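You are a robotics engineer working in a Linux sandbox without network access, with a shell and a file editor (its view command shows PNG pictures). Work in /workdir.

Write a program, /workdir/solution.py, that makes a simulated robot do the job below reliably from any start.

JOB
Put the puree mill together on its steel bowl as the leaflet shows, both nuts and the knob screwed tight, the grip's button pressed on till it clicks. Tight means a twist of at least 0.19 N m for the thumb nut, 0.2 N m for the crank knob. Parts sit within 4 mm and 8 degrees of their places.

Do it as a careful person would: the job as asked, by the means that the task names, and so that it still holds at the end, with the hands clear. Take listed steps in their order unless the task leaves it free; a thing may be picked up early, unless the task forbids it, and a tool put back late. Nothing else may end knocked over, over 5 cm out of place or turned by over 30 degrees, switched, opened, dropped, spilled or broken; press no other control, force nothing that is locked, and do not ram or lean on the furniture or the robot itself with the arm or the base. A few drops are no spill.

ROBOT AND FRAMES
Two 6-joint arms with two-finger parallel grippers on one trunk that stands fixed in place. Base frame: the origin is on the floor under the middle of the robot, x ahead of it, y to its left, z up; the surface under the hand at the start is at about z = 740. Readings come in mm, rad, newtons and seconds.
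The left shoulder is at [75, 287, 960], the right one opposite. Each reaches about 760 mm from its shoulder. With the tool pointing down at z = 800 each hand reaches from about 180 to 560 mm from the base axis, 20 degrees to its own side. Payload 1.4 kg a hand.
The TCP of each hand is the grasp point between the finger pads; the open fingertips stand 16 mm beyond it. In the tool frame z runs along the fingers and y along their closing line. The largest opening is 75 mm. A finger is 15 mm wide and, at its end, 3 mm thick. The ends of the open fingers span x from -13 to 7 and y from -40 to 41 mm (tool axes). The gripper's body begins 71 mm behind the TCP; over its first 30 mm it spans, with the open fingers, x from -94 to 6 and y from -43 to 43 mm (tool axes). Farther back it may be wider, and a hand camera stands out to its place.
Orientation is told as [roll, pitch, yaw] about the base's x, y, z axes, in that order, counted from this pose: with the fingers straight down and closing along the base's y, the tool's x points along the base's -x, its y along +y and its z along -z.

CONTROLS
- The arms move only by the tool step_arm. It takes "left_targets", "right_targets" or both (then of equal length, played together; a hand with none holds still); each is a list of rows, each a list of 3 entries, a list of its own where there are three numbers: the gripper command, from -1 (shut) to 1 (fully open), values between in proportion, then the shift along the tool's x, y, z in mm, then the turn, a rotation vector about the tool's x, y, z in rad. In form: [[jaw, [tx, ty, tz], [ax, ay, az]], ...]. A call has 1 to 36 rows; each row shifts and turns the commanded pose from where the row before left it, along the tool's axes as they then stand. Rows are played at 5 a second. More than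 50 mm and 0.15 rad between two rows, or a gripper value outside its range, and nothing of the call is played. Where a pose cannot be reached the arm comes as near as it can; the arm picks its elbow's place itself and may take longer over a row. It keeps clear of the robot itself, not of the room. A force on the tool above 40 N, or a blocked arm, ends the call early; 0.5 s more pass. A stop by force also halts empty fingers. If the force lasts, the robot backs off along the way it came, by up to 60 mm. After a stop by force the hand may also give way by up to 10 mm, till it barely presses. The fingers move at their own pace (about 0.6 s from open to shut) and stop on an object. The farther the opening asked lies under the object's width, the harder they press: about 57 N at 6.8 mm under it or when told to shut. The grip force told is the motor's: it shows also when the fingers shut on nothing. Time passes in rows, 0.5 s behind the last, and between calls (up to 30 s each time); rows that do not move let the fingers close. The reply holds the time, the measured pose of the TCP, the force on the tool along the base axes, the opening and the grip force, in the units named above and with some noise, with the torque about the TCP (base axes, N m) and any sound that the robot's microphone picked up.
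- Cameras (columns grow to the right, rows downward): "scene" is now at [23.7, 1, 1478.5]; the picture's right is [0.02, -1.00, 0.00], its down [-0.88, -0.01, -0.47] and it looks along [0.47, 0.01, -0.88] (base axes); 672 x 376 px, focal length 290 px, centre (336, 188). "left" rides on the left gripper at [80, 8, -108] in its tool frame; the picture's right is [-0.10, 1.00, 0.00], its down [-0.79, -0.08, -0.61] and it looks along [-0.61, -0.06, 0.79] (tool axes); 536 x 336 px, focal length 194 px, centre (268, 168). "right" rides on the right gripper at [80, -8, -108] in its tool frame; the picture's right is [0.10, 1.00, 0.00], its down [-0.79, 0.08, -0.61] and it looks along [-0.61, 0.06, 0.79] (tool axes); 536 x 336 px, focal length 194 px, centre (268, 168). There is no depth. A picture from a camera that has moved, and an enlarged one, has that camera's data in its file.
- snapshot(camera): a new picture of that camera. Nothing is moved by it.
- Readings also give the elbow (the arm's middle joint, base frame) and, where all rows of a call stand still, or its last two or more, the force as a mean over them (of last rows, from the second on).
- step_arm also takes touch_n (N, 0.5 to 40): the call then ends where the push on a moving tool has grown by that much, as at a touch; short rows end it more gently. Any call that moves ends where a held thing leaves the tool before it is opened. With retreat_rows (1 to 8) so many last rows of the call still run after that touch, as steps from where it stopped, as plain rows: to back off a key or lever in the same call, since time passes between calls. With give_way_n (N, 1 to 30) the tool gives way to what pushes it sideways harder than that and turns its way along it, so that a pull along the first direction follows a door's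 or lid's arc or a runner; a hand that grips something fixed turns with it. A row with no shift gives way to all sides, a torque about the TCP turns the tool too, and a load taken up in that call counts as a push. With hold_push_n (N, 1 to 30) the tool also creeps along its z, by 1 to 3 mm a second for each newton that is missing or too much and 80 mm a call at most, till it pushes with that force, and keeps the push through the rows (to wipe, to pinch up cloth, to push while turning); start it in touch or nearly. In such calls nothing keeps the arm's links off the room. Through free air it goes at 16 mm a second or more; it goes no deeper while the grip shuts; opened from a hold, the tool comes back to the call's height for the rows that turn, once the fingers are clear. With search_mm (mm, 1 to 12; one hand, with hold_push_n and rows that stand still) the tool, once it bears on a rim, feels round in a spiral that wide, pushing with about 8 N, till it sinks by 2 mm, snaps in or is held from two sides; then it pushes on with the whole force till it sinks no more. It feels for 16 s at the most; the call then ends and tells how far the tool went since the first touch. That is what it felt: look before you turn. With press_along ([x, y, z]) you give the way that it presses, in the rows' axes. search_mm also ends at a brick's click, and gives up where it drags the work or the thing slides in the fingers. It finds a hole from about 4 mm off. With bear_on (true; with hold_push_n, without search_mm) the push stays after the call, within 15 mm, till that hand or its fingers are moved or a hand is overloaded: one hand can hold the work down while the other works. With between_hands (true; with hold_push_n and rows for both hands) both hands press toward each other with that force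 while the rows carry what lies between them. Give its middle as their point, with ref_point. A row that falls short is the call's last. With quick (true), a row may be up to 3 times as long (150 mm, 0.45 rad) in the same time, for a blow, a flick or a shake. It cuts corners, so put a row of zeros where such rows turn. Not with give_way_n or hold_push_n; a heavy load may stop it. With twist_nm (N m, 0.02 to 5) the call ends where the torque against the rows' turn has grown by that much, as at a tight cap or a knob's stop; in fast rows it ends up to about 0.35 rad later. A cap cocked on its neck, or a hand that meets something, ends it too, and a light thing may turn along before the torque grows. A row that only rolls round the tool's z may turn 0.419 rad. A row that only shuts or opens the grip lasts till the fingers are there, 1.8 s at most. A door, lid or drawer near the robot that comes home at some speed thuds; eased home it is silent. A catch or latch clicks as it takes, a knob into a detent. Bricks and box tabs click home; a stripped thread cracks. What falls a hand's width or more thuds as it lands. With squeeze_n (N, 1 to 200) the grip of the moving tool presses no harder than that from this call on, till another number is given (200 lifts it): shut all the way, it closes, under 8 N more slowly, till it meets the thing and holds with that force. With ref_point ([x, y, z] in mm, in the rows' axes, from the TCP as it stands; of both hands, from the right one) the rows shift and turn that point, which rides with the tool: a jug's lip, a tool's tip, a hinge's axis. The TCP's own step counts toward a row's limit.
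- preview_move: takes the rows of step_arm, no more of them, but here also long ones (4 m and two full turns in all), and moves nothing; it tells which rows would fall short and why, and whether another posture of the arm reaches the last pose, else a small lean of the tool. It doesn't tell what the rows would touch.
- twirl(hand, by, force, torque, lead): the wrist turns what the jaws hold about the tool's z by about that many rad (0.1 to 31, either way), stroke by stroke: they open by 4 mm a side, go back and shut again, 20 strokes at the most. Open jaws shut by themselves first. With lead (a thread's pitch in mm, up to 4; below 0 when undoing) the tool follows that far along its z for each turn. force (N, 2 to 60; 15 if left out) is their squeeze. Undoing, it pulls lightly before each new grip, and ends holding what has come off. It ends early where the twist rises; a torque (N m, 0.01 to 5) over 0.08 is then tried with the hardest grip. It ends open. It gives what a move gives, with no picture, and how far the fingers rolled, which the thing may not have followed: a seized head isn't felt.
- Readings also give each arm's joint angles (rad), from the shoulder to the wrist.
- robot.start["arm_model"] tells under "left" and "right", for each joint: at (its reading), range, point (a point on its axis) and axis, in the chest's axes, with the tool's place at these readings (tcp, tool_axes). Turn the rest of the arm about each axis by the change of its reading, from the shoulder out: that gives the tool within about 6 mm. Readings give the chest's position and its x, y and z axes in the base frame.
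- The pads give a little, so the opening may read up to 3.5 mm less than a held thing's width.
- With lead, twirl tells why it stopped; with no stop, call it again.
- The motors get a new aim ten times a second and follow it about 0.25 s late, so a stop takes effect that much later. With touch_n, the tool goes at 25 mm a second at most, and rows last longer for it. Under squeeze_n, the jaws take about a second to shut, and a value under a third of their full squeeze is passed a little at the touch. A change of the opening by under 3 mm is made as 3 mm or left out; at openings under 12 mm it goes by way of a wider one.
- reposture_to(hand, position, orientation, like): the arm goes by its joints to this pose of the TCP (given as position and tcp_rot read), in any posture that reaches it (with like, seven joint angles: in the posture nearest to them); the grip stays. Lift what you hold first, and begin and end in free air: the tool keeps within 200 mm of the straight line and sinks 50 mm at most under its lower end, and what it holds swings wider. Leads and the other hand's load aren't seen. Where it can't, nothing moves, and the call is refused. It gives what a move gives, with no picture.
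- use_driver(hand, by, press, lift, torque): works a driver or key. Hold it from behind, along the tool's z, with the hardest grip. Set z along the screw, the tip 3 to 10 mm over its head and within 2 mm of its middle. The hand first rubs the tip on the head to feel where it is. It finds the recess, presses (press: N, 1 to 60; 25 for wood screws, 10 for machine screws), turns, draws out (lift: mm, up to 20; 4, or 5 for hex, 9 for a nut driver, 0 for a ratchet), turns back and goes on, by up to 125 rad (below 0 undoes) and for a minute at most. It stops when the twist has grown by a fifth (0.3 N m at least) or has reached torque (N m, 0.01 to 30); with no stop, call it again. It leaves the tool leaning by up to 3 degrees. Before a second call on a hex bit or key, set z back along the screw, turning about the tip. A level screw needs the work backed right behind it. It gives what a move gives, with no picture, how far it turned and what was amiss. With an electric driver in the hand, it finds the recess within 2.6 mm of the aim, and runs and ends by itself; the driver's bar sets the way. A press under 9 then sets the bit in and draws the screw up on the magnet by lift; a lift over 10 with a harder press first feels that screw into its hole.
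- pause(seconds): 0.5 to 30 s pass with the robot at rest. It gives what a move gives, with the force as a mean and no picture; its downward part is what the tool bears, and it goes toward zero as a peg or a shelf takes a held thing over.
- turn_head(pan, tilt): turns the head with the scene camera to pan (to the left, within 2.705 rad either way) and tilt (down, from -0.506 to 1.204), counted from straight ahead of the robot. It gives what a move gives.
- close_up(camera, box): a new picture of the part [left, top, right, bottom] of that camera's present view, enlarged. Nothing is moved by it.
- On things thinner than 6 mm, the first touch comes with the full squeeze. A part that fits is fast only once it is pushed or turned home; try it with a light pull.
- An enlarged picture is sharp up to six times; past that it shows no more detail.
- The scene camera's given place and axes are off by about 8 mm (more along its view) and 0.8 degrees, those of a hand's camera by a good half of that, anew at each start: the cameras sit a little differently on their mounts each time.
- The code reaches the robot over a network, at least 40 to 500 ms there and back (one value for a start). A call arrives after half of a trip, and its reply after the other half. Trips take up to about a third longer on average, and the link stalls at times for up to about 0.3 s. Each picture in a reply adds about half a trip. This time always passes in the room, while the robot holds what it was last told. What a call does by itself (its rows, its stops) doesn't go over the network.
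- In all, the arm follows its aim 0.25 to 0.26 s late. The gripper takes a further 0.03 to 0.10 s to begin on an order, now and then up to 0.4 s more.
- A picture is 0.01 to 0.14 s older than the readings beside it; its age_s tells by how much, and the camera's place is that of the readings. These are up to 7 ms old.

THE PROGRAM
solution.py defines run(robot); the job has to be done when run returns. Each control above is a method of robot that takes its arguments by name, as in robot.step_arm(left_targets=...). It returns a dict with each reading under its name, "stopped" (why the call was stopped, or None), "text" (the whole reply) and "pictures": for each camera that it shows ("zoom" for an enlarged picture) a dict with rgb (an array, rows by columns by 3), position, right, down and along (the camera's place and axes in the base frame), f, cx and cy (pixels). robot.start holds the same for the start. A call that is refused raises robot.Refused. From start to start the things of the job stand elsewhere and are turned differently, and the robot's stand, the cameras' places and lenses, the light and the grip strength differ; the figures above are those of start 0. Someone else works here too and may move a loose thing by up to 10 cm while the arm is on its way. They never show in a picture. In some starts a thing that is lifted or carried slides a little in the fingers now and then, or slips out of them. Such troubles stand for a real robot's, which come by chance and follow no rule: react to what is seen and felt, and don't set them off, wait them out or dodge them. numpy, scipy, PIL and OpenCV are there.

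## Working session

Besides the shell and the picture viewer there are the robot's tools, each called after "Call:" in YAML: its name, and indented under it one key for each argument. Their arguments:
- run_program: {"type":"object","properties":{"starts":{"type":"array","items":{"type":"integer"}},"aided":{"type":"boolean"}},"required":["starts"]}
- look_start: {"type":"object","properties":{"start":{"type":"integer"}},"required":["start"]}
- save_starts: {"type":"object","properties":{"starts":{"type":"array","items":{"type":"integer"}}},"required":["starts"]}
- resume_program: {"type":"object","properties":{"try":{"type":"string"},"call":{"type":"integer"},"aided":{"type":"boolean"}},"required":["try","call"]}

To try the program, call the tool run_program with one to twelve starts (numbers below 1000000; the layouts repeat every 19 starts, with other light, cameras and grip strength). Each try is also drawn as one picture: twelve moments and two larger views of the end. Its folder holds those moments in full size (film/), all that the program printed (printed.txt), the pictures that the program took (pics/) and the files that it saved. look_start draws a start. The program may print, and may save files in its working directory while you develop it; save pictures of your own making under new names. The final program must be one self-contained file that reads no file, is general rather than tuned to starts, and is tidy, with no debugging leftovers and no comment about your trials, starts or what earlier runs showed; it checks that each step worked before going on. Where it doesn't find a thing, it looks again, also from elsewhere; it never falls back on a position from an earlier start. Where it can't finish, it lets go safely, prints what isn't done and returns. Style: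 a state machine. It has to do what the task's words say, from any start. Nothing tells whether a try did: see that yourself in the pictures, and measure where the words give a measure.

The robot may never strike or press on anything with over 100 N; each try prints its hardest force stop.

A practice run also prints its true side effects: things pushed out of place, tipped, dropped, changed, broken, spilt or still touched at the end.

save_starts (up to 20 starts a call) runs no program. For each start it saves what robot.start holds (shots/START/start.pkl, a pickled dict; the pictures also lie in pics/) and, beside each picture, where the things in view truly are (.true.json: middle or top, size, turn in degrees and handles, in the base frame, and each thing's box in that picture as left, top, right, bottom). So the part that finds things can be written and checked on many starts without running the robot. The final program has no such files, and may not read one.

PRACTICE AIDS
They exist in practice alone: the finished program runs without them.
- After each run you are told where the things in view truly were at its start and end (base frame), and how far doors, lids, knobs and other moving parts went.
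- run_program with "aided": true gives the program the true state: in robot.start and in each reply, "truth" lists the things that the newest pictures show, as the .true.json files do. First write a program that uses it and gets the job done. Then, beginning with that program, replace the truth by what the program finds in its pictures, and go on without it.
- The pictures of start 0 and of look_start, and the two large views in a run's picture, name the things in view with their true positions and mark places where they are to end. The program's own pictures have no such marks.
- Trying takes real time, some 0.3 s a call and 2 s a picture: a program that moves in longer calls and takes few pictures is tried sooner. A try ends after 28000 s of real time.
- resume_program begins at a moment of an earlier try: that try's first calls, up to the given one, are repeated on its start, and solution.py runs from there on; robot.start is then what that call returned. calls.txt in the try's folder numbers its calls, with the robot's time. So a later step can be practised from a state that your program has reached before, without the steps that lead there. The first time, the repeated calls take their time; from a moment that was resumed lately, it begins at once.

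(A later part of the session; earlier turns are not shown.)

```bash
cd /workdir; cat src/40*.py src/45*.py
```

```text
# ---------------------------------------------------------------- fitting shapes to pictures

class EdgeTrack:
    """The edges of some bodies as one view shows them, and the picture's edges near them."""

    def __init__(self, view, bodies, others=()):
        eye = view.pose[:3, 3]
        points, tangents = [], []
        for shape, pose in bodies:
            local_points, local_tangents = shape.edges_from(apply(inverse(pose), eye))
            points.append(apply(pose, local_points))
            tangents.append(local_tangents @ pose[:3, :3].T)
        points, tangents = np.vstack(points), np.vstack(tangents)
        keep = view.shows(view.project(points), 3) & ((points - eye) @ view.pose[:3, 2] > 20)
        keep[keep] = in_sight(points[keep], eye, [*bodies, *others])
        self.view, self.points, self.tangents = view, points[keep], tangents[keep]
        self.scale = view.f / max(np.median((points - eye) @ view.pose[:3, 2]), 30)
        self.pixels = self.normals = self.offsets = self.strengths = None

    def place(self, motion):
        points = apply(motion, self.points)
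        self.pixels = self.view.project(points)
        along = unit(self.view.project(points + 0.1 * self.tangents @ motion[:3, :3].T) - self.pixels)
        self.normals = along[:, ::-1] * (1, -1)

    def shift_scores(self, motion, step, radius):
        """How much edge the points meet under each shift in the picture, by up to radius steps of so many pixels."""
        self.place(motion)
        maps, size = self.view.edge_maps(step, radius), 2 * radius + 1
        sectors = np.round(np.arctan2(self.normals[:, 1], self.normals[:, 0]) / (np.pi / 8)).astype(int) % 8
        cells = np.round((self.pixels + 0.5) / step - 0.5).astype(int)
        inside = np.flatnonzero(np.all((cells >= 0) & (cells + size <= maps[0].shape[::-1]), axis=1))
        stride = len(inside) // 250 + 1
        scores = np.zeros((size, size), np.float32)
        for sector, (col, row) in zip(sectors[inside[::stride]].tolist(), cells[inside[::stride]].tolist()):
            scores += maps[sector][row:row + size, col:col + size]
        return scores * stride

    def scan(self, motion, radius):
        """Notes the picture's edges that cross each point's normal within so many pixels."""
        self.place(motion)
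        steps = np.arange(-np.ceil(radius) - 2, np.ceil(radius) + 2.1, 0.5)
        along = self.normals[:, ::-1] * (1, -1)
        lines = []
        for side in (-1.5, 0, 1.5):
            spots = ((self.pixels + side * along)[:, None] + self.normals[:, None] * steps[:, None]).astype(np.float32)
            lines.append(cv2.remap(self.view.smooth, spots, None, cv2.INTER_CUBIC, borderMode=cv2.BORDER_REPLICATE))
        colours = np.mean(lines, axis=0)
        slope = norm(colours[:, 2:] - colours[:, :-2])
        crosswise = norm(lines[2] - lines[0])[:, 2:-2] / 3
        before, at, after = slope[:, :-2], slope[:, 1:-1], slope[:, 2:]
        peaks = (at >= before) & (at > after) & (at > 0.4 * ndimage.maximum_filter1d(at, 13, axis=1))
        self.offsets = steps[2:-2] + 0.5 * np.clip(peak_offset(before, at, after), -1, 1)
        self.strengths = peaks * edge_strength(np.maximum(at - 1.5 * crosswise, 0), colours[:, 2:-2].mean(axis=2))

    def travel(self, motion):
        return np.sum((self.view.project(apply(motion, self.points)) - self.pixels) * self.normals, axis=1)

    def pull(self, motion, tolerance):
        """For each point, the way to its likeliest edge in pixels and how much that counts."""
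        gaps = self.offsets - self.travel(motion)[:, None]
        weights = self.strengths * np.exp(-0.5 * (gaps / tolerance) ** 2)
        best = (np.arange(len(gaps)), weights.argmax(axis=1))
        return gaps[best], weights[best]


class Fit:
    """The pose at which a group of shapes best matches the edges in some views.

    shapes are (shape, pose within the group); spread gives the expected error of the guess along and about
    its own axes; others are bodies that may be in the way.
    """

    EDGE_NOISE = 1.5

    def __init__(self, shapes, guess, views, spread, others=()):
        self.shapes, self.guess, self.views, self.others = shapes, guess, views, others
        self.spread = np.maximum(spread, 1e-6)
        self.change = np.zeros(6)
        self.score, self.seen = 0.0, 0
        self.covariance = np.diag(self.spread ** 2)
        self.refine(self.search())

    @property
    def pose(self):
        return self.pose_at(self.change)

    def pose_at(self, change):
        return self.guess @ frame(turn(change[3:]), change[:3])

    def tracks(self):
        bodies = [(shape, self.pose @ place) for shape, place in self.shapes]
        tracks = [EdgeTrack(view, bodies, self.others) for view in self.views]
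        return [track for track in tracks if len(track.points) >= 8], inverse(self.pose)

    def search(self):
        """Tries poses on a grid that spans twice the spread; returns the grid's pitch."""
        size = max(norm(apply(place, shape.points)).max() for shape, place in self.shapes)
        pitch = float(np.clip(size / 50, 0.7, 2.0))
        steps = np.array([pitch] * 3 + [2 * pitch / size] * 3)
        marks = [step * np.arange(-count, count + 1) for step, count in zip(steps, np.round(2 * self.spread / steps))]
        shifts = np.array(list(itertools.product(*marks[:3])))
        best, best_change, tracks = 0.0, self.change, None
        for rotation in itertools.product(*marks[3:]):
            if tracks is None or norm(rotation - self.change[3:]) > 0.35:
                self.change = np.r_[0, 0, 0, rotation]
                tracks, back = self.tracks()
            motion = self.pose_at(np.r_[0, 0, 0, rotation]) @ back
            total = np.zeros(len(shifts))
            for track in tracks:
                step = max(1, round(pitch * track.scale))
                radius = int(norm(shifts[0]) * track.scale / step / 4 + 1) * 5
                middle = apply(motion, track.points.mean(axis=0))
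                cells = (track.view.project(middle + shifts @ self.guess[:3, :3].T) - track.view.project(middle)) / step
                total += ndimage.map_coordinates(track.shift_scores(motion, step, radius), radius + cells.T[::-1], order=1)
            total *= 1 - 0.02 * (norm(shifts / self.spread[:3]) ** 2 + norm(rotation / self.spread[3:]) ** 2)
            if total.max() > best:
                best, best_change = total.max(), np.r_[shifts[total.argmax()], rotation]
        self.change = best_change
        return pitch

    def refine(self, tolerance):
        for stage in ((1.0, 1.0, 0.7, 0.7, 0.5, 0.35), (0.25, 0.1, 0.0, 0.0)):
            tracks, back = self.tracks()
            if not tracks:
                return
            for track in tracks:
                track.scan(np.eye(4), 2.5 * (0.8 + stage[0] * tolerance * track.scale))
            for share in stage:
                weights = self.improve(tracks, back, share * tolerance)
        self.score, self.seen = weights.mean(), len(weights)

    def improve(self, tracks, back, tolerance):
        """One weighted least-squares step toward the edges."""
        information, gradient = np.eye(6), -self.change / self.spread
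        motion, all_weights = self.pose @ back, []
        for track in tracks:
            gaps, weights = track.pull(motion, 0.8 + tolerance * track.scale)
            slopes = np.column_stack([track.travel(self.pose_at(self.change + step) @ back)
                                      for step in np.diag(1e-3 * self.spread)])
            slopes = (slopes - track.travel(motion)[:, None]) / (1e-3 * self.EDGE_NOISE)
            information += slopes.T @ (slopes * weights[:, None])
            gradient += slopes.T @ (gaps * weights) / self.EDGE_NOISE
            all_weights.append(weights)
        self.change = self.change + np.linalg.solve(information, gradient) * self.spread
        self.covariance = np.linalg.inv(information) * np.outer(self.spread, self.spread)
        return np.concatenate(all_weights)


# ---------------------------------------------------------------- finding things on the table

class Overview:
    """What one camera shows on the table, from a wide picture and enlarged tiles of it."""

    CELL = 2

    def __init__(self, wide, tiles):
        self.wide, self.tiles, self.eye = wide, tiles, wide.pose[:3, 3]
        rgb, covered = wide.from_above(TableMap.CORNER, TableMap.SHAPE)
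        for tile in tiles:
            sharp, inside = tile.from_above(TableMap.CORNER, TableMap.SHAPE)
            rgb[inside] = sharp[inside]
        logs = log_colours(rgb)[::self.CELL, ::self.CELL]
        self.green = covered[::self.CELL, ::self.CELL] & (greenness(logs) > 0.07) & (logs[..., 1] > logs[..., 0])
        patches = ndimage.label(ndimage.binary_opening(ndimage.median_filter(self.green, 3), iterations=3))[0]
        bare = patches == 1 + np.argmax(np.bincount(patches.ravel(), minlength=2)[1:])
        self.top = np.zeros(bare.shape, np.uint8)
        if bare.any():
            cv2.fillConvexPoly(self.top, cv2.convexHull(cv2.findNonZero(bare.astype(np.uint8))), 1)
        self.colours = self.sort_colours(logs, bare)
        self.unexplained = cv2.erode(self.top, np.ones((11, 11), np.uint8))
        self.bodies = []

    @staticmethod
    def sort_colours(logs, bare):
        """A mask for each colour, judged against the table's own colour nearby."""
        sums = np.dstack([logs, np.ones(bare.shape, np.float32)]) * bare[..., None]
        sums = cv2.blur(sums, (91, 91)) + 0.05 * cv2.blur(sums, (401, 401))
        table = sums[..., :3] / (sums[..., 3:] + 1e-9)
        light = (logs - table).mean(axis=2)
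        warm, yellow = -np.moveaxis(np.diff(logs - table), 2, 0)
        neutral = (warm - yellow > 0.13) & (warm < 0.3) & (yellow < 0)
        return {"white": neutral & (light > 0.1), "steel": neutral & (light > -0.6), "black": neutral & (light < -0.5),
                "red": (warm > 0.7) & (yellow < 0.4), "brass": (warm > 0.2) & (yellow > 0.5),
                "wood": (np.abs(warm - 0.42) < 0.15) & (np.abs(yellow - 0.23) < 0.15)}

    def outline(self, points):
        """The polygon of cells, as columns and rows, that a body with these points hides."""
        drop = np.maximum(self.eye[2] - points[:, 2:], 30)
        spots = self.eye + (points - self.eye) * (self.eye[2] - TABLE_Z) / drop
        return cv2.convexHull(np.round((spots[:, :2] - TableMap.CORNER)[:, ::-1] / self.CELL).astype(np.int32))[:, 0]

    def account_for(self, shape, pose):
        self.bodies.append((shape, pose))
        outline = self.outline(apply(pose, shape.points))
        cv2.polylines(cv2.fillConvexPoly(self.unexplained, outline, 0), [outline], True, 0, 2)

    def hides(self, part, pose):
        others = [body for body in self.bodies if norm(body[1][:3, 3] - pose[:3, 3]) > 15]
        return in_sight(part.points(pose), self.eye, others, 2).mean() < 0.8

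    def match_outline(self, part, pose, evidence, box, area):
        """Shifts the pose to where the part's outline covers most evidence in the box; returns score and pose."""
        outline = self.outline(apply(pose, part.face))
        low = outline.min(axis=0) - 4
        size = (outline.max(axis=0) + 5 - low)[::-1]
        inside = cv2.fillConvexPoly(np.zeros(size, np.float32), outline - low, 1)
        band = cv2.dilate(inside, None, iterations=4) - cv2.dilate(inside, None)
        first = np.maximum([span.start for span in box] - size // 2, 0)
        last = [span.stop for span in box] + size // 2
        scores = cv2.filter2D(evidence[first[0]:last[0], first[1]:last[1]], -1,
                              inside / area - 0.5 * band / band.sum(), borderType=cv2.BORDER_CONSTANT)
        cells = first + np.unravel_index(scores.argmax(), scores.shape) - low[::-1] - size // 2
        scale = self.CELL * (1 - part.face[:, 2].min() / (self.eye[2] - TABLE_Z))
        return scores.max(), shifted(pose, np.r_[scale * cells, 0])

    def likely_poses(self, part, z):
        """Where the part may stand, going by its colour and outline; the likeliest first."""
        own = self.colours[part.colour] & (self.unexplained > 0)
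        evidence = np.pad(own.astype(np.float32) - self.green, (0, 150))
        found = []
        for box in ndimage.find_objects(ndimage.label(ndimage.binary_closing(own, iterations=2))[0]):
            pose = upright(*(TableMap.CORNER + [self.CELL * (span.start + span.stop) / 2 for span in box]), z)
            area = cv2.contourArea(self.outline(apply(pose, part.face))) + 20
            if own[box].sum() < 0.06 * area:
                continue
            for yaws in np.arange(0, part.period or 0.1, 15 * DEG), np.linspace(-1, 1, 7) * 9 * DEG:
                score, pose = max((self.match_outline(part, pose @ spun(yaw), evidence, box, area)
                                   for yaw in yaws), key=lambda match: match[0])
            found.append((score, pose))
        found.sort(key=lambda match: -match[0])
        poses = []
        for score, pose in found:
            if score > 0.5 * found[0][0] and all(norm(pose[:2, 3] - other[:2, 3]) > part.radius for other in poses):
                poses.append(pose)
        trace("likely", part.name, [round(float(score), 2) for score, _ in found[:4]])
        return poses[:3]

    def views_of(self, points):
        shares = [tile.shows(tile.project(points), 5).mean() for tile in self.tiles]
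        if max(shares) == 1:
            return [self.tiles[np.argmax(shares)]]
        return [tile for tile, share in zip(self.tiles, shares) if share > 0.1] if sum(shares) > 0.8 else [self.wide]

    def find(self, part, z=TABLE_Z):
        """The pose at which the part stands on the table, or None."""
        middle = frame(position=(-24 if part.name == "crank" else 0, 0, 0))
        reach = 1.5 + 0.04 * part.radius
        spread = (reach, reach, 0, 0, 0, part.period * (0.25 if part.period > np.pi else 0.03))
        fits = [Fit([(part.shape, middle)], pose @ inverse(middle), self.views_of(part.points(pose)), spread, self.bodies)
                for pose in self.likely_poses(part, z)]
        trace("find", part.name, [(round(float(fit.score), 2), fit.seen) for fit in fits])
        fits = [fit for fit in fits if part.matches(fit)]
        return max(fits, key=lambda fit: fit.score).pose @ middle if fits else None
```

```bash
cd /workdir; cat src/60*.py
```

```text
# ---------------------------------------------------------------- the bench: what is where, and how to get there

CRUISE_Z = TABLE_Z + 135


def room(balls, bodies):
    """The least gap between the balls and the bodies or the trunk, counted up to 40 mm."""
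    centres, radii = balls[:, :3], balls[:, 3]
    gap = 40.0
    for shape, pose in (*bodies, TRUNK):
        near = norm(centres - pose[:3, 3]) - radii < shape.reach + gap
        if near.any():
            gap = min(gap, np.min(clearance(centres[near], [(shape, pose)]) - radii[near]))
    return gap


def gap_between(balls, others):
    return np.min(cdist(balls[:, :3], others[:, :3]) - balls[:, 3:] - others[:, 3])


def park_pose(arm):
    return tool_pose((120, 530 * SIDES[arm.side], 1000), 70 * DEG * SIDES[arm.side])


class Bench:
    """The robot's picture of the table and the things on it."""

    def __init__(self, robot):
        self.robot = robot
        self.arms = [Arm(robot, side) for side in SIDES]
        self.things = make_things()
        self.parts = [self.things[name] for name in STACK]
        self.scene = self.tiles = self.table = self.top = None

    def other(self, arm):
        return self.arms[arm is self.arms[0]]

    def standing(self, *left_out):
        carried = [arm.held for arm in self.arms]
        return [thing for thing in self.things.values() if thing.pose is not None and thing not in (*left_out, *carried)]

    def bodies(self, *left_out):
        return [thing.body for thing in self.standing(*left_out)]

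    @property
    def mill(self):
        return [part for part in self.parts if part.mounted]

    @property
    def next_part(self):
        return next((part for part in self.parts if not part.mounted), None)

    # ------------------------------------------------------------ calibration

    def picture_scene(self):
        picture = self.robot.snapshot(camera="scene")["pictures"]["scene"]
        self.scene = View(picture, self.scene and self.scene.pose)
        self.tiles = [close_up(self.robot, "scene", self.scene,
                               [(x + dx, y + dy, TABLE_Z) for dx in (0, 300) for dy in (0, 460)], border=2)
                      for x in (150, 450) for y in (-690, -230, 230)]

    def map_table(self):
        """Maps the table from the scene camera and levels that map by pictures from the hands, which it returns."""
        for arm in self.arms:
            arm.move(tool_pose((260, 400 * SIDES[arm.side], 1000)), park_pose(arm))
        self.robot.turn_head(pan=0.0, tilt=1.05)
        self.picture_scene()
        self.table = TableMap(self.tiles)
        sights = []
        for arm in self.arms:
            for y, yaw in ((420, 10 * DEG), (200, -20 * DEG)):
                arm.move(tool_pose((380, y * SIDES[arm.side], 930), yaw * SIDES[arm.side]))
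                view = arm.look(self.table)
                arm.find_fingers(view)
                if view.matched:
                    sights.append((arm, arm.read, view, self.scene.project(view.matched[1])))
            arm.move(tool_pose((260, 400 * SIDES[arm.side], 1000)))
        if not sights:
            raise Setback("the hands' cameras don't recognise the table")

        def misses(x):
            scene_pose = nudged(self.scene.pose, np.r_[0, 0, 0, x[:2], 0])
            return np.concatenate([(view.project(self.scene.on_level(pixels, pose=scene_pose), nudged(view.pose, change))
                                    - view.matched[0]).ravel()
                                   for (_, _, view, pixels), change in zip(sights, x[2:].reshape(-1, 6))])

        x = least_squares(misses, np.zeros(2 + 6 * len(sights)), x_scale="jac").x
        for (_, _, view, _), change in zip(sights, x[2:].reshape(-1, 6)):
            view.pose = nudged(view.pose, change)
        for view in (*self.tiles, self.scene):
            view.pose = nudged(view.pose, np.r_[0, 0, 0, x[:2], 0])
        return sights

    def adjust_map(self, sights):
        """Scales the map by the sizes of the large parts and shifts it to agree with the arms' readings."""
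        overview = Overview(self.scene, self.tiles)
        large = [self.things[name] for name in ("leaflet", "hopper", "bar", "bowl", "disc")]
        self.take_stock(overview, large)
        fits = [self.fit(part, overview.views_of(part.points()), (8, 8, 12, 0, 0, 0.01))
                for part in large[1:] if part.pose is not None]
        for thing in self.things.values():
            thing.pose = None
        if len(fits) < 2:
            raise Setback("the mill's large parts are not in view")
        shrink = np.median([fit.change[2] for fit in fits]) / (self.scene.pose[2, 3] - TABLE_Z)
        foot = np.r_[self.scene.pose[:2, 3], TABLE_Z]
        offset = np.mean([read - view.pose @ inverse(arm.mount) for arm, read, view, _ in sights], axis=0)[:3, 3]
        for view in (self.scene, *self.tiles, *(view for _, _, view, _ in sights)):
            view.pose = shifted(view.pose, shrink * (foot - view.pose[:3, 3]) + offset * (1, 1, 0))
        self.table = TableMap(self.tiles)
        for arm in self.arms:
            arm.error = PoseError(arm.kinematics)
        for arm, read, view, _ in sights:
            arm.error.learn(read, view.pose @ inverse(arm.mount))

    # ------------------------------------------------------------ finding

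    def take_stock(self, overview, things):
        """Finds the things anew; one that is hidden from this camera stays where it was last seen."""
        former = {thing: thing.pose for thing in things}
        for body in (TRUNK, *self.bodies(*things)):
            overview.account_for(*body)
        for thing in things:
            thing.pose = self.find_bar(overview) if thing.name == "bar" else overview.find(thing)
            if thing.pose is None and former[thing] is not None and overview.hides(thing, former[thing]):
                thing.pose = former[thing]
            if thing.pose is not None:
                overview.account_for(*thing.body)
        left, right = self.things["left nut"], self.things["right nut"]
        if all(nut.pose is not None and not (nut.mounted or nut.perched) for nut in (left, right)):
            right.pose, left.pose = sorted((left.pose, right.pose), key=lambda pose: pose[1, 3])

    def find_bar(self, overview):
        """The bar lies on its rest at first, and later maybe on the table."""
        bar, rest = self.things["bar"], self.things["rest"]
        pose = overview.find(bar, TABLE_Z + REST_HEIGHT)
        if pose is not None and rest.pose is None:
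            rest.pose = shifted(pose, -REST_HEIGHT * UP)
            overview.account_for(*rest.body)
        return pose if pose is not None and clearance([pose[:3, 3]], [rest.body])[0] < 20 else overview.find(bar)

    def survey(self):
        """Finds all that lies on the table in the last pictures of the scene."""
        overview = Overview(self.scene, self.tiles)
        self.top = overview.top
        if self.mill:
            self.find_mill(overview)
        self.take_stock(overview, [thing for thing in self.things.values() if thing.name != "rest"
                                   and (not (thing.mounted or thing.perched) if thing in self.parts else thing.pose is None)])

    def fit_mill(self, views, spread):
        base = self.mill[0].pose
        return Fit([(part.shape, inverse(base) @ part.pose) for part in self.mill], base, views, spread,
                   self.in_the_way(*self.mill))

    def find_mill(self, overview):
        points = np.vstack([part.points() for part in self.mill])
        for views, reach, swing in ((overview.views_of(points), 6, 0.05), (overview.tiles, 55, 0.25)):
            fit = self.fit_mill(views, (reach, reach, 0, 0, 0, swing * (len(self.mill) > 1)))
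            if self.mill[0].matches(fit):
                for part in self.parts:
                    if part.mounted or part.perched:
                        part.pose = fit.pose @ inverse(fit.guess) @ part.pose
                return

    # ------------------------------------------------------------ measuring

    def close_ups(self, arms, points):
        return [close_up(self.robot, arm.side, arm.look(self.table), points, border=9) for arm in arms]

    def in_the_way(self, *left_out):
        bodies = self.bodies(*left_out)
        for arm in self.arms:
            bodies += arm.bodies
            if arm.held and arm.held not in left_out:
                bodies.append((arm.held.shape, arm.pose @ arm.hold))
        return bodies

    def fit(self, part, views, spread):
        spread = np.multiply(spread, (1, 1, 1, 1, 1, part.period > 0))
        return Fit([(part.shape, np.eye(4))], part.pose, views, spread, self.in_the_way(part))

    def measure(self, part, views, *spreads):
        """Corrects the part's pose, trying the wider spreads if the match is poor; returns whether it was seen."""
        fits = []
        for spread in spreads:
            if not fits or fits[-1].score < 0.5:
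                fits.append(self.fit(part, views, spread))
        fit = max(fits, key=lambda one: one.score - 0.04 * fits.index(one))
        if not part.matches(fit):
            return False
        if part.mounted:
            for other in self.mill:
                rides = other.host == part.name
                other.pose = (fit.pose @ inverse(fit.guess) @ other.pose if rides
                              else shifted(other.pose, (fit.pose - fit.guess)[:3, 3] * (1, 1, 0)))
        part.pose = fit.pose
        return True

    def measure_hold(self, arm, views):
        """Corrects how the held part lies between the fingers; returns whether it was seen."""
        part, pads = arm.held, frame(position=(0, 0, 10))
        swivel = 0.04 if part.name in ("hopper", "crank", "paddle") else 0.012
        for spread in ((2.2, 0.7, 2.2, 0.012, 0.05, swivel), (6, 1, 6, 0.015, 0.15, 2 * swivel)):
            fit = Fit([(part.shape, inverse(pads) @ arm.hold)], arm.pose @ pads, views, spread, self.in_the_way(part))
            if fit.score > 0.45:
                break
        if part.matches(fit):
            arm.hold = inverse(arm.pose) @ fit.pose @ inverse(pads) @ arm.hold
        return part.matches(fit)

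    def locate_hand(self, arm):
        """Learns the hand's true pose from the table or, where it sees too little of that, from the mill."""
        view = arm.look(self.table)
        if not view.matched and len(self.mill) > 1:
            fit = self.fit_mill([view], (4, 4, 4, 0, 0, 0))
            if fit.seen > 200 and fit.score > 0.3:
                arm.error.learn(arm.read, fit.guess @ inverse(fit.pose) @ arm.pose)

    # ------------------------------------------------------------ moving

    def room_on_the_way(self, arm, pose):
        balls, other = arm.loaded_balls(pose), self.other(arm)
        return min(room(balls, self.bodies()), gap_between(balls, other.balls(other.read, other.opening)) - 10,
                   np.min(balls[:, 2] - balls[:, 3]) - TABLE_Z)

    def route(self, arm, goal):
        """Poses that lead up, over and down to the goal with room to spare, or None."""
        start, kinematics = arm.pose, arm.kinematics
        ends = [(pose[:2, 3], min(self.room_on_the_way(arm, pose) - 2, 3)) for pose in (start, goal)]

        def through(*corners):
            return [pose for a, b in zip(corners, corners[1:]) if not np.allclose(a, b) for pose in kinematics.sweep(a, b)]

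        def free(*corners):
            return all(self.room_on_the_way(arm, pose) > min(16, *(gap + 0.3 * max(norm(pose[:2, 3] - end) - 5, 0)
                                                                    for end, gap in ends))
                       and arm.slack(pose) > 0 for pose in through(*corners)[::-1])

        def climbs(pose, level):
            tops = (shifted(pose, rise * UP) for rise in np.arange(level - pose[2, 3], 0, -10))
            top = next((top for top in tops if arm.slack(top) > 0.05), pose)
            radius, azimuth, _, *turned = kinematics.to_polar(pose)
            for back, swerve in ((0, 0), (90, 0), (180, 0), (40, 0.2), (40, -0.2)):
                polar = (max(radius - back, 125), azimuth + swerve, level, *turned)
                corners = (pose, top, arm.within_reach(kinematics.from_polar(polar)))
                if free(*corners):
                    yield corners

        if (min(start[2, 3], goal[2, 3]) > CRUISE_Z or norm(start[:2, 3] - goal[:2, 3]) < 30) and free(start, goal):
            return through(start, goal)[::-2][::-1] or [goal]
        for level in max(start[2, 3], goal[2, 3], CRUISE_Z) + np.arange(0, 220, 35):
            ups, downs = [], []
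            for up, down in itertools.zip_longest(climbs(start, level), climbs(goal, level)):
                ups, downs = ups + [up] * bool(up), downs + [down] * bool(down)
                if ups and downs and free(ups[-1][-1], downs[-1][-1]):
                    return through(*ups[-1], *downs[-1][::-1])[::-2][::-1]
        return None

    def make_way(self, arm, *poses):
        """Parks the other arm if it is near any of these poses."""
        other = self.other(arm)
        if any(gap_between(arm.loaded_balls(pose), other.balls(other.pose, other.opening)) < 15 for pose in poses):
            self.park(other)

    def travel(self, arm, goal, shake=False):
        self.make_way(arm, goal)
        poses = self.route(arm, goal)
        if poses is None:
            self.park(self.other(arm))
            poses = self.route(arm, goal)
        if poses is None:
            raise Setback(f"the {arm.side} arm finds no free way")
        (arm.shake_to if shake else arm.move)(*poses, pace=45)

    def park(self, arm):
        if norm(arm.pose[:3, 3] - park_pose(arm)[:3, 3]) > 50:
            poses = None if arm.held else self.route(arm, park_pose(arm))
            if poses is None:
                raise Setback(f"the {arm.side} arm cannot get out of the way")
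            arm.move(*poses, pace=45)

    def settle(self, arm, goal, tolerance):
        """Brings the hand to a goal close by, as judged by its camera."""
        sag = arm.sag
        for attempt in range(3):
            arm.shake_to(goal)
            if norm((arm.sag - sag)[:3]) > 10:
                arm.sag = sag
                arm.move(backed(arm.pose, 10), pace=8)
                raise Setback(f"something blocks the {arm.side} hand")
            self.locate_hand(arm)
            miss = change_between(goal, arm.pose)
            trace("settle", miss)
            if norm(miss * (1, 1, 0.5, 40, 40, 40)) < tolerance + 0.7 * attempt:
                return


def trace(*words):
    print(*words)
```

```bash
cd /workdir; cat src/70*.py src/80*.py
```

```text
# ---------------------------------------------------------------- planning

LIFT = 25.0
Transfer = collections.namedtuple("Transfer", "cost arm part grasp goal")


class Plan:
    """Where the mill is built, so that both arms reach it upright, and how each part gets there."""

    LEANS = np.array([0, 12, 24, -12, -24, 36, 46]) * DEG
    KEEP_OUT = (86, 116)

    def __init__(self, bench):
        self.bench = bench
        self.costs = {}
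        self.station = None
        free = self.free_radii([thing for thing in bench.standing() if thing not in bench.parts])
        spots = [(x, y) for x in range(300, 421, 10) for y in range(-130, 131, 10) if free(x, y) > 76]
        for spot in sorted(spots, key=self.station_cost):
            self.station = upright(*spot)
            if all(self.can_screw(part) for part in bench.parts if part.threaded):
                return
        raise Setback("there is no place to build the mill")

    def free_radii(self, things):
        """A function that tells how far a spot is from these things and from the table's edges."""
        free = self.bench.top.copy()
        for thing in things:
            cells = (thing.points()[:, :2] - TableMap.CORNER) / Overview.CELL
            cv2.fillConvexPoly(free, cv2.convexHull(cells[:, ::-1].astype(np.int32)), 0)
        radii = Overview.CELL * cv2.distanceTransform(free, cv2.DIST_L2, 5)
        return lambda x, y: radii[tuple(((x, y) - TableMap.CORNER) // Overview.CELL)]

    def distances(self, spot):
        return [norm(arm.kinematics.base[:2] - spot) for arm in self.bench.arms]

    def blocks(self, part, spot):
        offsets = (part.points()[:, :2] - spot) / self.KEEP_OUT
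        return part.name != "bowl" and not part.perched and norm(offsets).min() < 1

    def station_cost(self, spot):
        near, far = sorted(self.distances(spot))
        blockers = [part for part in self.bench.parts if part.pose is not None and self.blocks(part, spot)]
        knob = self.bench.things["knob"].pose
        hand_over = knob is not None and (knob[1, 3] > 0) != (spot[1] > 0)
        return sum(0.7 + part.radius / 40 for part in blockers) + 1.5 * hand_over + (max(near - 385, 0) / 20) ** 2 \
            + (max(far - 410, 0) / 35) ** 2 + (max(330 - spot[0], 0) / 20) ** 2

    # ------------------------------------------------------------ places on the mill

    def fitters(self, part):
        """The arms that may put the part on."""
        if part.name == "knob":
            return [self.bench.arms[np.argmin(self.distances(self.station[:2, 3] - (0, 1)))]]
        return [arm for arm in self.bench.arms if not part.threaded or part.name.startswith(arm.side)]

    def expected(self, part):
        return part.pose if part.mounted else self.seat(part)

    def seat(self, part):
        """Where the part belongs.  The studs point sideways, the crank toward the arm that will hold it."""
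        if part.host is None:
            return self.station
        host = self.expected(self.bench.things[part.host])
        holder = self.bench.other(*self.fitters(self.bench.things["knob"]))
        crank = bearing(holder.kinematics.base - self.station[:3, 3])
        yaw = {"hopper": np.pi / 2, "paddle": crank + np.pi / 2,
               "crank": crank + wrapped(yaw_of(host) - crank, np.pi / 2)}.get(part.name, yaw_of(host))
        return upright(*apply(host, part.place), yaw)

    def bodies_before(self, part):
        """The mill and the other things, as they will stand when it is the part's turn."""
        earlier = self.bench.parts[:self.bench.parts.index(part)]
        return [(one.shape, self.expected(one)) for one in earlier], self.bench.bodies(part, *earlier)

    def brace(self, part):
        """The pose and width of the other hand's grip that keeps the work from turning with a threaded part."""
        if part.name == "knob":
            return self.expected(self.bench.things["crank"]) @ pinch((44, 0, 5), np.pi, 80 * DEG), 22
        hopper = self.expected(self.bench.things["hopper"]) @ spun(bearing(part.place))
        return hopper @ backed(tool_pose((-88, 0, 59), 0, 42 * DEG), 14), 30

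    def turning(self, arm, part, seat, roll):
        """The tool's pose round a threaded part."""
        return pinch(seat[:3, 3] + part.tip_z * UP, bearing(seat[:3, 3] - arm.kinematics.base) + roll, 0)

    def stroke(self, part):
        """The rolls between which the hand can turn a threaded part without meeting anything."""
        (arm,), seat, (brace, width) = self.fitters(part), self.seat(part), self.brace(part)
        holder, bodies = self.bench.other(arm).balls(brace, width), sum(self.bodies_before(part), [])
        rolls = np.linspace(-1.8, 1.8, 25)

        def free(roll):
            pose = self.turning(arm, part, seat, roll)
            balls = arm.balls(pose, part.span)
            return arm.slack(shifted(pose, part.hover * UP)) > 0.08 and min(room(balls, bodies), gap_between(balls, holder)) > 3

        run = max((list(run) for is_free, run in itertools.groupby(rolls, free) if is_free), key=len, default=[0])
        return run[0], run[-1]

    def can_screw(self, part):
        holder, (brace, width) = self.bench.other(*self.fitters(part)), self.brace(part)
        return all(holder.slack(pose) > 0.1 and room(holder.balls(pose, width), []) > 12
                   for pose in (brace, backed(brace, 40))) and np.ptp(self.stroke(part)) > 1.5

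    def watch_poses(self, arm, poses):
        """From where the arm can watch the mill while the other one goes through these poses; the nearest first."""
        point, worker = self.expected(self.bench.parts[0])[:3, 3] + 150 * UP, self.bench.other(arm)
        taken = np.vstack([worker.loaded_balls(pose) for pose in poses])
        for distance, aside in itertools.product(range(335, 460, 30), (0, 25)):
            yaw = bearing(point - arm.kinematics.base) - aside * DEG * SIDES[arm.side]
            pose = tool_pose((0, 0, 0), yaw, 42 * DEG)
            eye = point + distance * unit(0.42 * UP - heading(yaw))
            pose = shifted(pose, eye - apply(pose, arm.mount[:3, 3]))
            balls = arm.balls(pose, FULL_OPENING)
            if arm.slack(pose) > 0.12 and min(room(balls, self.bench.bodies()), gap_between(balls, taken)) > 30:
                yield pose

    # ------------------------------------------------------------ grasps

    def hand_cost(self, arm, part, pose, grasp, mounting=False):
        """How awkward it is to grasp the part at this pose and to lift it; infinite if it can't be done.

        A part that is to be mounted later has to leave some room for where the mill will truly stand by then.
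        """
        tool = pose @ grasp
        key = (arm.side, part.name, mounting, *np.round(tool, 2).ravel(), round(yaw_of(pose) * part.period, 1))
        if key not in self.costs:
            rise = LIFT if on_table(pose) else part.hover
            doubt = mounting and on_table(pose) and part is not self.bench.next_part
            way = [tool, part.approach(tool), shifted(tool, rise * UP)]
            slack = min(arm.kinematics.slack(step) for step in way)
            gap = 0.0
            if slack > -0.2:
                give = arm.kinematics.give(tool, pose[:3, 3], part.weight)
                slack = min(arm.slack(step) for step in (*way[:2], nudged(way[2], -give))) - 0.03 * doubt
            if slack > 0.07:
                mill, others = self.bodies_before(part) if mounting else ([], self.bench.bodies(part))
                hands = [arm.balls(step, part.span) for step in way[:2]]
                balls = np.vstack([*hands, part.balls(shifted(pose, rise * UP))])
                swept = np.vstack([balls + (0, 0, up, 0) for up in range(0, 140, 15)])
                gap = min(room(swept, mill) - 10 * doubt, room(swept, others) - doubt, room(np.vstack(hands), []) - 8 - doubt,
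                          room(hands[0], [(part.shape, pose)]) + 3)
            self.costs[key] = 0.5 * max(9 - gap, 0) + 12 * max(0.25 - slack, 0) if gap > 3.5 else np.inf
            if gap > 3.5 and on_table(pose):
                eye = apply(way[1], arm.mount[:3, 3])
                self.costs[key] += 6 * np.mean(~in_sight(part.points(pose)[::5], eye, mill + others, 1)) ** 2
        return self.costs[key]

    def transfer(self, part, start, arms, goals, mounting=False):
        """The best way to bring the part from start to one of the goals, which come with costs; or None."""
        precise = mounting and part.host is not None
        leans = self.LEANS[:1 if part.threaded else 4] if precise else self.LEANS
        options = []
        for arm, lean in itertools.product(arms, leans):
            roll, liked = arm.kinematics.roll, -0.6 * SIDES[arm.side] * precise
            for grasp in part.grasps(lean):
                if arm.kinematics.slack(start @ grasp) > -0.2:
                    cost = 5 * abs(lean) + roll(start @ grasp) ** 2
                    options += [Transfer(cost + extra + (1 + precise) * (roll(goal @ grasp) - liked) ** 2, arm, part, grasp, goal)
                                for extra, goal in goals]
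        best = Transfer(25, *[None] * 4)
        for option in sorted(options, key=lambda one: one.cost):
            cost, arm, _, grasp, goal = option
            if cost >= best.cost:
                break
            for pose in (start, goal):
                if cost < best.cost:
                    cost += self.hand_cost(arm, part, pose, grasp, mounting)
            if cost < best.cost:
                best = option._replace(cost=cost)
        return best if best.arm else None

    def mounting(self, part, start):
        if part.name == "paddle":
            turns = [(4 * (quarter > 0), quarter * np.pi / 2) for quarter in range(4)]
        else:
            turns = [(0, yaw) for yaw in np.arange(0, 6.2, part.period or ALL_ROUND[1])]
        seat = self.seat(part)
        return self.transfer(part, start, self.fitters(part), [(extra, seat @ spun(yaw)) for extra, yaw in turns], True)

    def free_spots(self, part, wish, keep_out):
        """Some spots, well apart, where the part can be put down; the nearest to the wish first."""
        free = self.free_radii(self.bench.standing(part))
        spots = [np.array((x, y)) for x in range(230, 600, 15) for y in range(-630, 631, 15)
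                 if free(x, y) > part.radius + 24 and norm(self.station[:2, 3] - (x, y)) > keep_out]
        chosen = []
        for spot in sorted(spots, key=lambda one: norm(one - wish) - min(free(*one) - part.radius, 50)):
            if len(chosen) < 10 and all(norm(spot - other) > 45 for other in chosen):
                chosen.append(spot)
                yield spot

    def aside(self, arm, part):
        return self.free_spots(part, arm.kinematics.base[:2] + (340, 0), max(self.KEEP_OUT) + part.radius + 20)

    def relocation(self, part):
        """A move to where the part can be fetched from later, if need be into the other arm's reach; or None."""
        for arm in sorted(self.bench.arms, key=lambda one: (one not in self.fitters(part),
                                                            norm(one.kinematics.base - part.pose[:3, 3]))):
            if not self.transfer(part, part.pose, [arm], [(0, part.pose)]):
                continue
            final = arm in self.fitters(part)
            for spot in self.aside(arm, part) if final else self.free_spots(part, (300, -40 * SIDES[arm.side]), 0):
                goals = []
                for goal in (upright(*spot, yaw=yaw) for yaw in ALL_ROUND[::2]):
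                    if part.period or not goals:
                        onward = self.mounting(part, goal) if final else self.transfer(part, goal, self.fitters(part), [(0, goal)])
                    goals.append((onward.cost / 2 if onward else np.inf, goal))
                move = self.transfer(part, part.pose, [arm], goals)
                if move:
                    return move
        return None

    def next_transfer(self):
        """A move that clears the station or brings a part within reach, else the next mounting; and which it is."""
        self.costs.clear()
        loose = [part for part in self.bench.parts if not part.mounted]
        known = [part for part in loose if part.pose is not None]
        blockers = [part for part in known if not self.bench.mill and self.blocks(part, self.station[:2, 3])]
        stranded = (part for part in known if part not in blockers and not self.mounting(part, part.pose))
        for part in itertools.chain(blockers, stranded):
            if move := self.relocation(part):
                return move, False
        if blockers:
            raise Setback(f"the {blockers[0].name} is in the way")
        if move := self.mounting(loose[0], loose[0].pose):
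            return move, True
        raise Setback(f"the {loose[0].name} cannot be reached")


# ---------------------------------------------------------------- handwork

PITCH = 1.0
TIGHT, TIGHT_ENOUGH = 0.36, 0.27


def reach_for(bench, arm, part, grasp):
    """Brings the open fingers round the part, after a look at where it is now.

    Where the hand's camera can't make it out, the place counts once a new search has confirmed it.
    """
    arm.set_jaws(part.span)
    bench.make_way(arm, part.pose @ grasp)
    bench.travel(arm, part.approach(part.pose @ grasp), shake=True)
    seen = bench.measure(part, bench.close_ups([arm], part.points()), (3, 3, 0, 0, 0, 0.04), (7, 7, 0, 0, 0, 0.2))
    if not seen and (part.missed_at is None or norm(part.pose[:3, 3] - part.missed_at) > 4):
        part.pose, part.missed_at = None, part.pose[:3, 3]
        raise Setback(f"the {part.name} is not seen where it was")
    if norm(part.approach(part.pose @ grasp)[:2, 3] - arm.pose[:2, 3]) > 4:
        arm.shake_to(part.approach(part.pose @ grasp))
    bench.settle(arm, part.pose @ grasp, 1.8)


def close_on(arm, part, grasp):
    arm.set_jaws(0)
    if not arm.grips(part.width):
        arm.set_jaws(part.span)
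        arm.move(part.approach(part.pose @ grasp), pace=12)
        raise Setback(f"the fingers missed the {part.name}")
    arm.held, arm.hold = part, inverse(grasp)


def lift(arm, rise):
    pose, arm.load = arm.pose, arm.held.weight
    arm.move(pose, shifted(pose, rise * UP), pace=8)


def confirm_hold(arm):
    if not arm.grips(arm.held.width):
        raise Setback(f"the {arm.held.name} slipped")


def let_go(arm, rise):
    """Opens the fingers and lifts them off the part."""
    part, pose, arm.load = arm.held, arm.pose, 0.0
    part.pose, arm.held = pose @ arm.hold, None
    arm.move(pose, pace=4)
    arm.set_jaws(part.span)
    arm.move(arm.within_reach(shifted(pose, rise * UP)), pace=12)


def set_down(bench, arm, goal):
    part, tool = arm.held, goal @ inverse(arm.hold)
    bench.make_way(arm, tool)
    bench.travel(arm, shifted(tool, 20 * UP), shake=True)
    confirm_hold(arm)
    bench.locate_hand(arm)
    arm.move(shifted(tool, -4 * UP), pace=4)
    if arm.pose[2, 3] > tool[2, 3] + 7:
        arm.move(shifted(tool, LIFT * UP), pace=8)
        raise Setback(f"the {part.name} does not come down to the table")
    let_go(arm, part.height - part.tip_z + 14)
    part.pose = goal


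def wind(arm, pose, roll, sink=0.0, step=0.3, **options):
    """Turns the hand about the upright axis of the pose, to that roll, while it sinks a little."""
    start = pose @ inverse(arm.hold)
    offset = arm.kinematics.roll(start)
    first, last = arm.kinematics.roll(arm.pose) - offset, roll - offset
    shares = np.linspace(0, 1, int(abs(last - first) / step) + 2)[1:]
    return arm.move(*(shifted(pose, -share * sink * UP) @ spun(first + share * (last - first)) @ inverse(arm.hold)
                      for share in shares), spin=0.44, quick=True, **options)


def work_down(bench, arm, seat):
    """Lowers the held part with a light circling; returns whether it got home, or as far as its catch."""
    part, tool = arm.held, seat @ inverse(arm.hold)
    swing = {"crank": 1.2 * DEG, "bar": 0.3 * DEG}.get(part.name, 0.0)

    def height():
        return (arm.pose @ arm.hold)[2, 3] - seat[2, 3]

    def circle(top, bottom, rows, sway):
        command = arm.command_for(shifted(tool, bottom * UP)) @ arm.hold
        arm.play([shifted(command, rise * UP + sway * heading(1.5 * row)) @ spun(sway * swing * np.sin(0.6 * row)) @ inverse(arm.hold)
                  for row, rise in enumerate(np.linspace(top - bottom, 0, rows))] + [command @ inverse(arm.hold)])

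    aim = now = height()
    sways = [4.0, 3.2, 2.4]
    while True:
        top, aim = aim, max(now - (12 if now > part.entry - 14 or swing else 30), part.catch - 3)
        circle(top, aim, 12, 2.4)
        now = height()
        trace("down", round(aim, 1), round(now, 1))
        while now > max(aim + 3.5, part.catch + 1.5):
            bench.locate_hand(arm)
            now = height()
            trace("stuck", round(now, 1))
            if now < part.catch + 2.2 or not sways:
                return now < part.catch + 2.2
            aim = now - 6
            arm.move(shifted(tool, (now + 5) * UP), pace=4)
            circle(now + 2, aim, 30, sways.pop())
            now = height()
        if aim <= part.catch - 3:
            return True


def lower_disc(bench, arm, seat):
    """Stops a little short of the seat, so that the disc slides home by itself and isn't wedged in the cone."""
    arm.move(shifted(seat, 6 * UP) @ inverse(arm.hold), pace=5)
    return (arm.pose @ arm.hold)[2, 3] < seat[2, 3] + 16


def take_brace(bench, arm, pose, width):
    """Takes hold of the mill, to keep it from turning and from rattling."""
    arm.opening = width + 20
    arm.shake_to(*arm.kinematics.sweep(arm.pose, backed(pose, 70))[::-2][::-1], backed(pose, 40))
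    bench.locate_hand(arm)
    arm.brace = pose, width
    bench.settle(arm, pose, 1.3)
    arm.set_jaws(0)
    if not arm.grips(width):
        raise Setback(f"the {arm.side} hand has no hold on the mill")


def leave_brace(arm):
    if arm.brace:
        (pose, width), arm.brace = arm.brace, None
        arm.set_jaws(width + 20)
        arm.move(backed(pose, 60), pace=12)


def tighten(arm, pose, last_roll, idle):
    """Turns on in small steps with the hardest grip; returns the greatest twist beyond that of idle turning."""
    arm.set_jaws(0)
    roll, twist = arm.kinematics.roll(arm.pose), 0.0
    while twist < TIGHT and roll > last_roll:
        roll -= 0.1 if twist > 0.1 else 0.25
        wind(arm, pose, max(roll, last_roll))
        twist = max(twist, arm.reading("wrist_torque")[2] - idle)
        trace("tighten", round(roll, 2), arm.reading("wrist_torque")[2], round(idle, 2), change_between(arm.command, arm.read))
    return twist


def screw_down(bench, plan, arm):
    """Runs the held part down its thread stroke by stroke and tightens it; returns the twist reached."""
    part = arm.held
    low, high = plan.stroke(part)
    part.pose, arm.held, arm.load = upright(*(arm.pose @ arm.hold)[:3, 3]), None, 0.0
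    idle, twist, seated = [], 0.0, False
    for stroke in range(int(2 * np.pi * (part.catch + 3) / PITCH / (high - low))):
        travel = PITCH * (high - low) / (2 * np.pi)
        if seated:
            twist = tighten(arm, part.pose, low, np.median(idle or [0.1]))
        else:
            arm.set_jaws(part.width - 5)
            seated = wind(arm, part.pose, low, travel, twist_nm=0.2)
            idle += [] if seated else [arm.reading("wrist_torque")[2]]
        trace("stroke", stroke, seated, round(arm.kinematics.roll(arm.pose), 2), arm.reading("wrist_torque")[2], arm.reading("gripper_width"), arm.reading("gripper_force"), arm.reply["stopped"])
        arm.set_jaws(part.span)
        if twist >= TIGHT_ENOUGH:
            return twist
        part.pose = shifted(part.pose, -min(travel, max(part.pose[2, 3] - plan.seat(part)[2, 3], 0)) * UP)
        arm.hold = inverse(plan.turning(arm, part, part.pose, 0)) @ part.pose
        if stroke == 0:
            bench.locate_hand(arm)
        wind(arm, part.pose, high, step=0.4)
        if seated or stroke % 3 == 0:
            if not bench.measure(part, bench.close_ups(bench.arms, part.points()), (1.5, 1.5, 0.7, 0, 0, 0), (4, 4, 2, 0, 0, 0)):
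                raise Setback(f"the {part.name} is not on its thread")
            trace("nut", change_between(plan.seat(part), part.pose)[:3], arm.pose[:3, 3] - part.pose[:3, 3])
    raise Setback(f"the {part.name} does not come tight")


def press_on(arm, seat):
    """Pushes the held part straight down, harder and harder, till it clicks."""
    tool, clicked = seat @ inverse(arm.hold), False
    for push in range(8, 37, 7):
        arm.load = -push
        arm.move(tool, pace=5)
        trace("press", push, arm.reading("ft_force"), change_between(tool, arm.pose), arm.reply.get("heard"))
        if clicked := "click" in str(arm.reply.get("heard")):
            break
    arm.load = 0.0
    arm.move(tool, pace=10)
    return clicked
```

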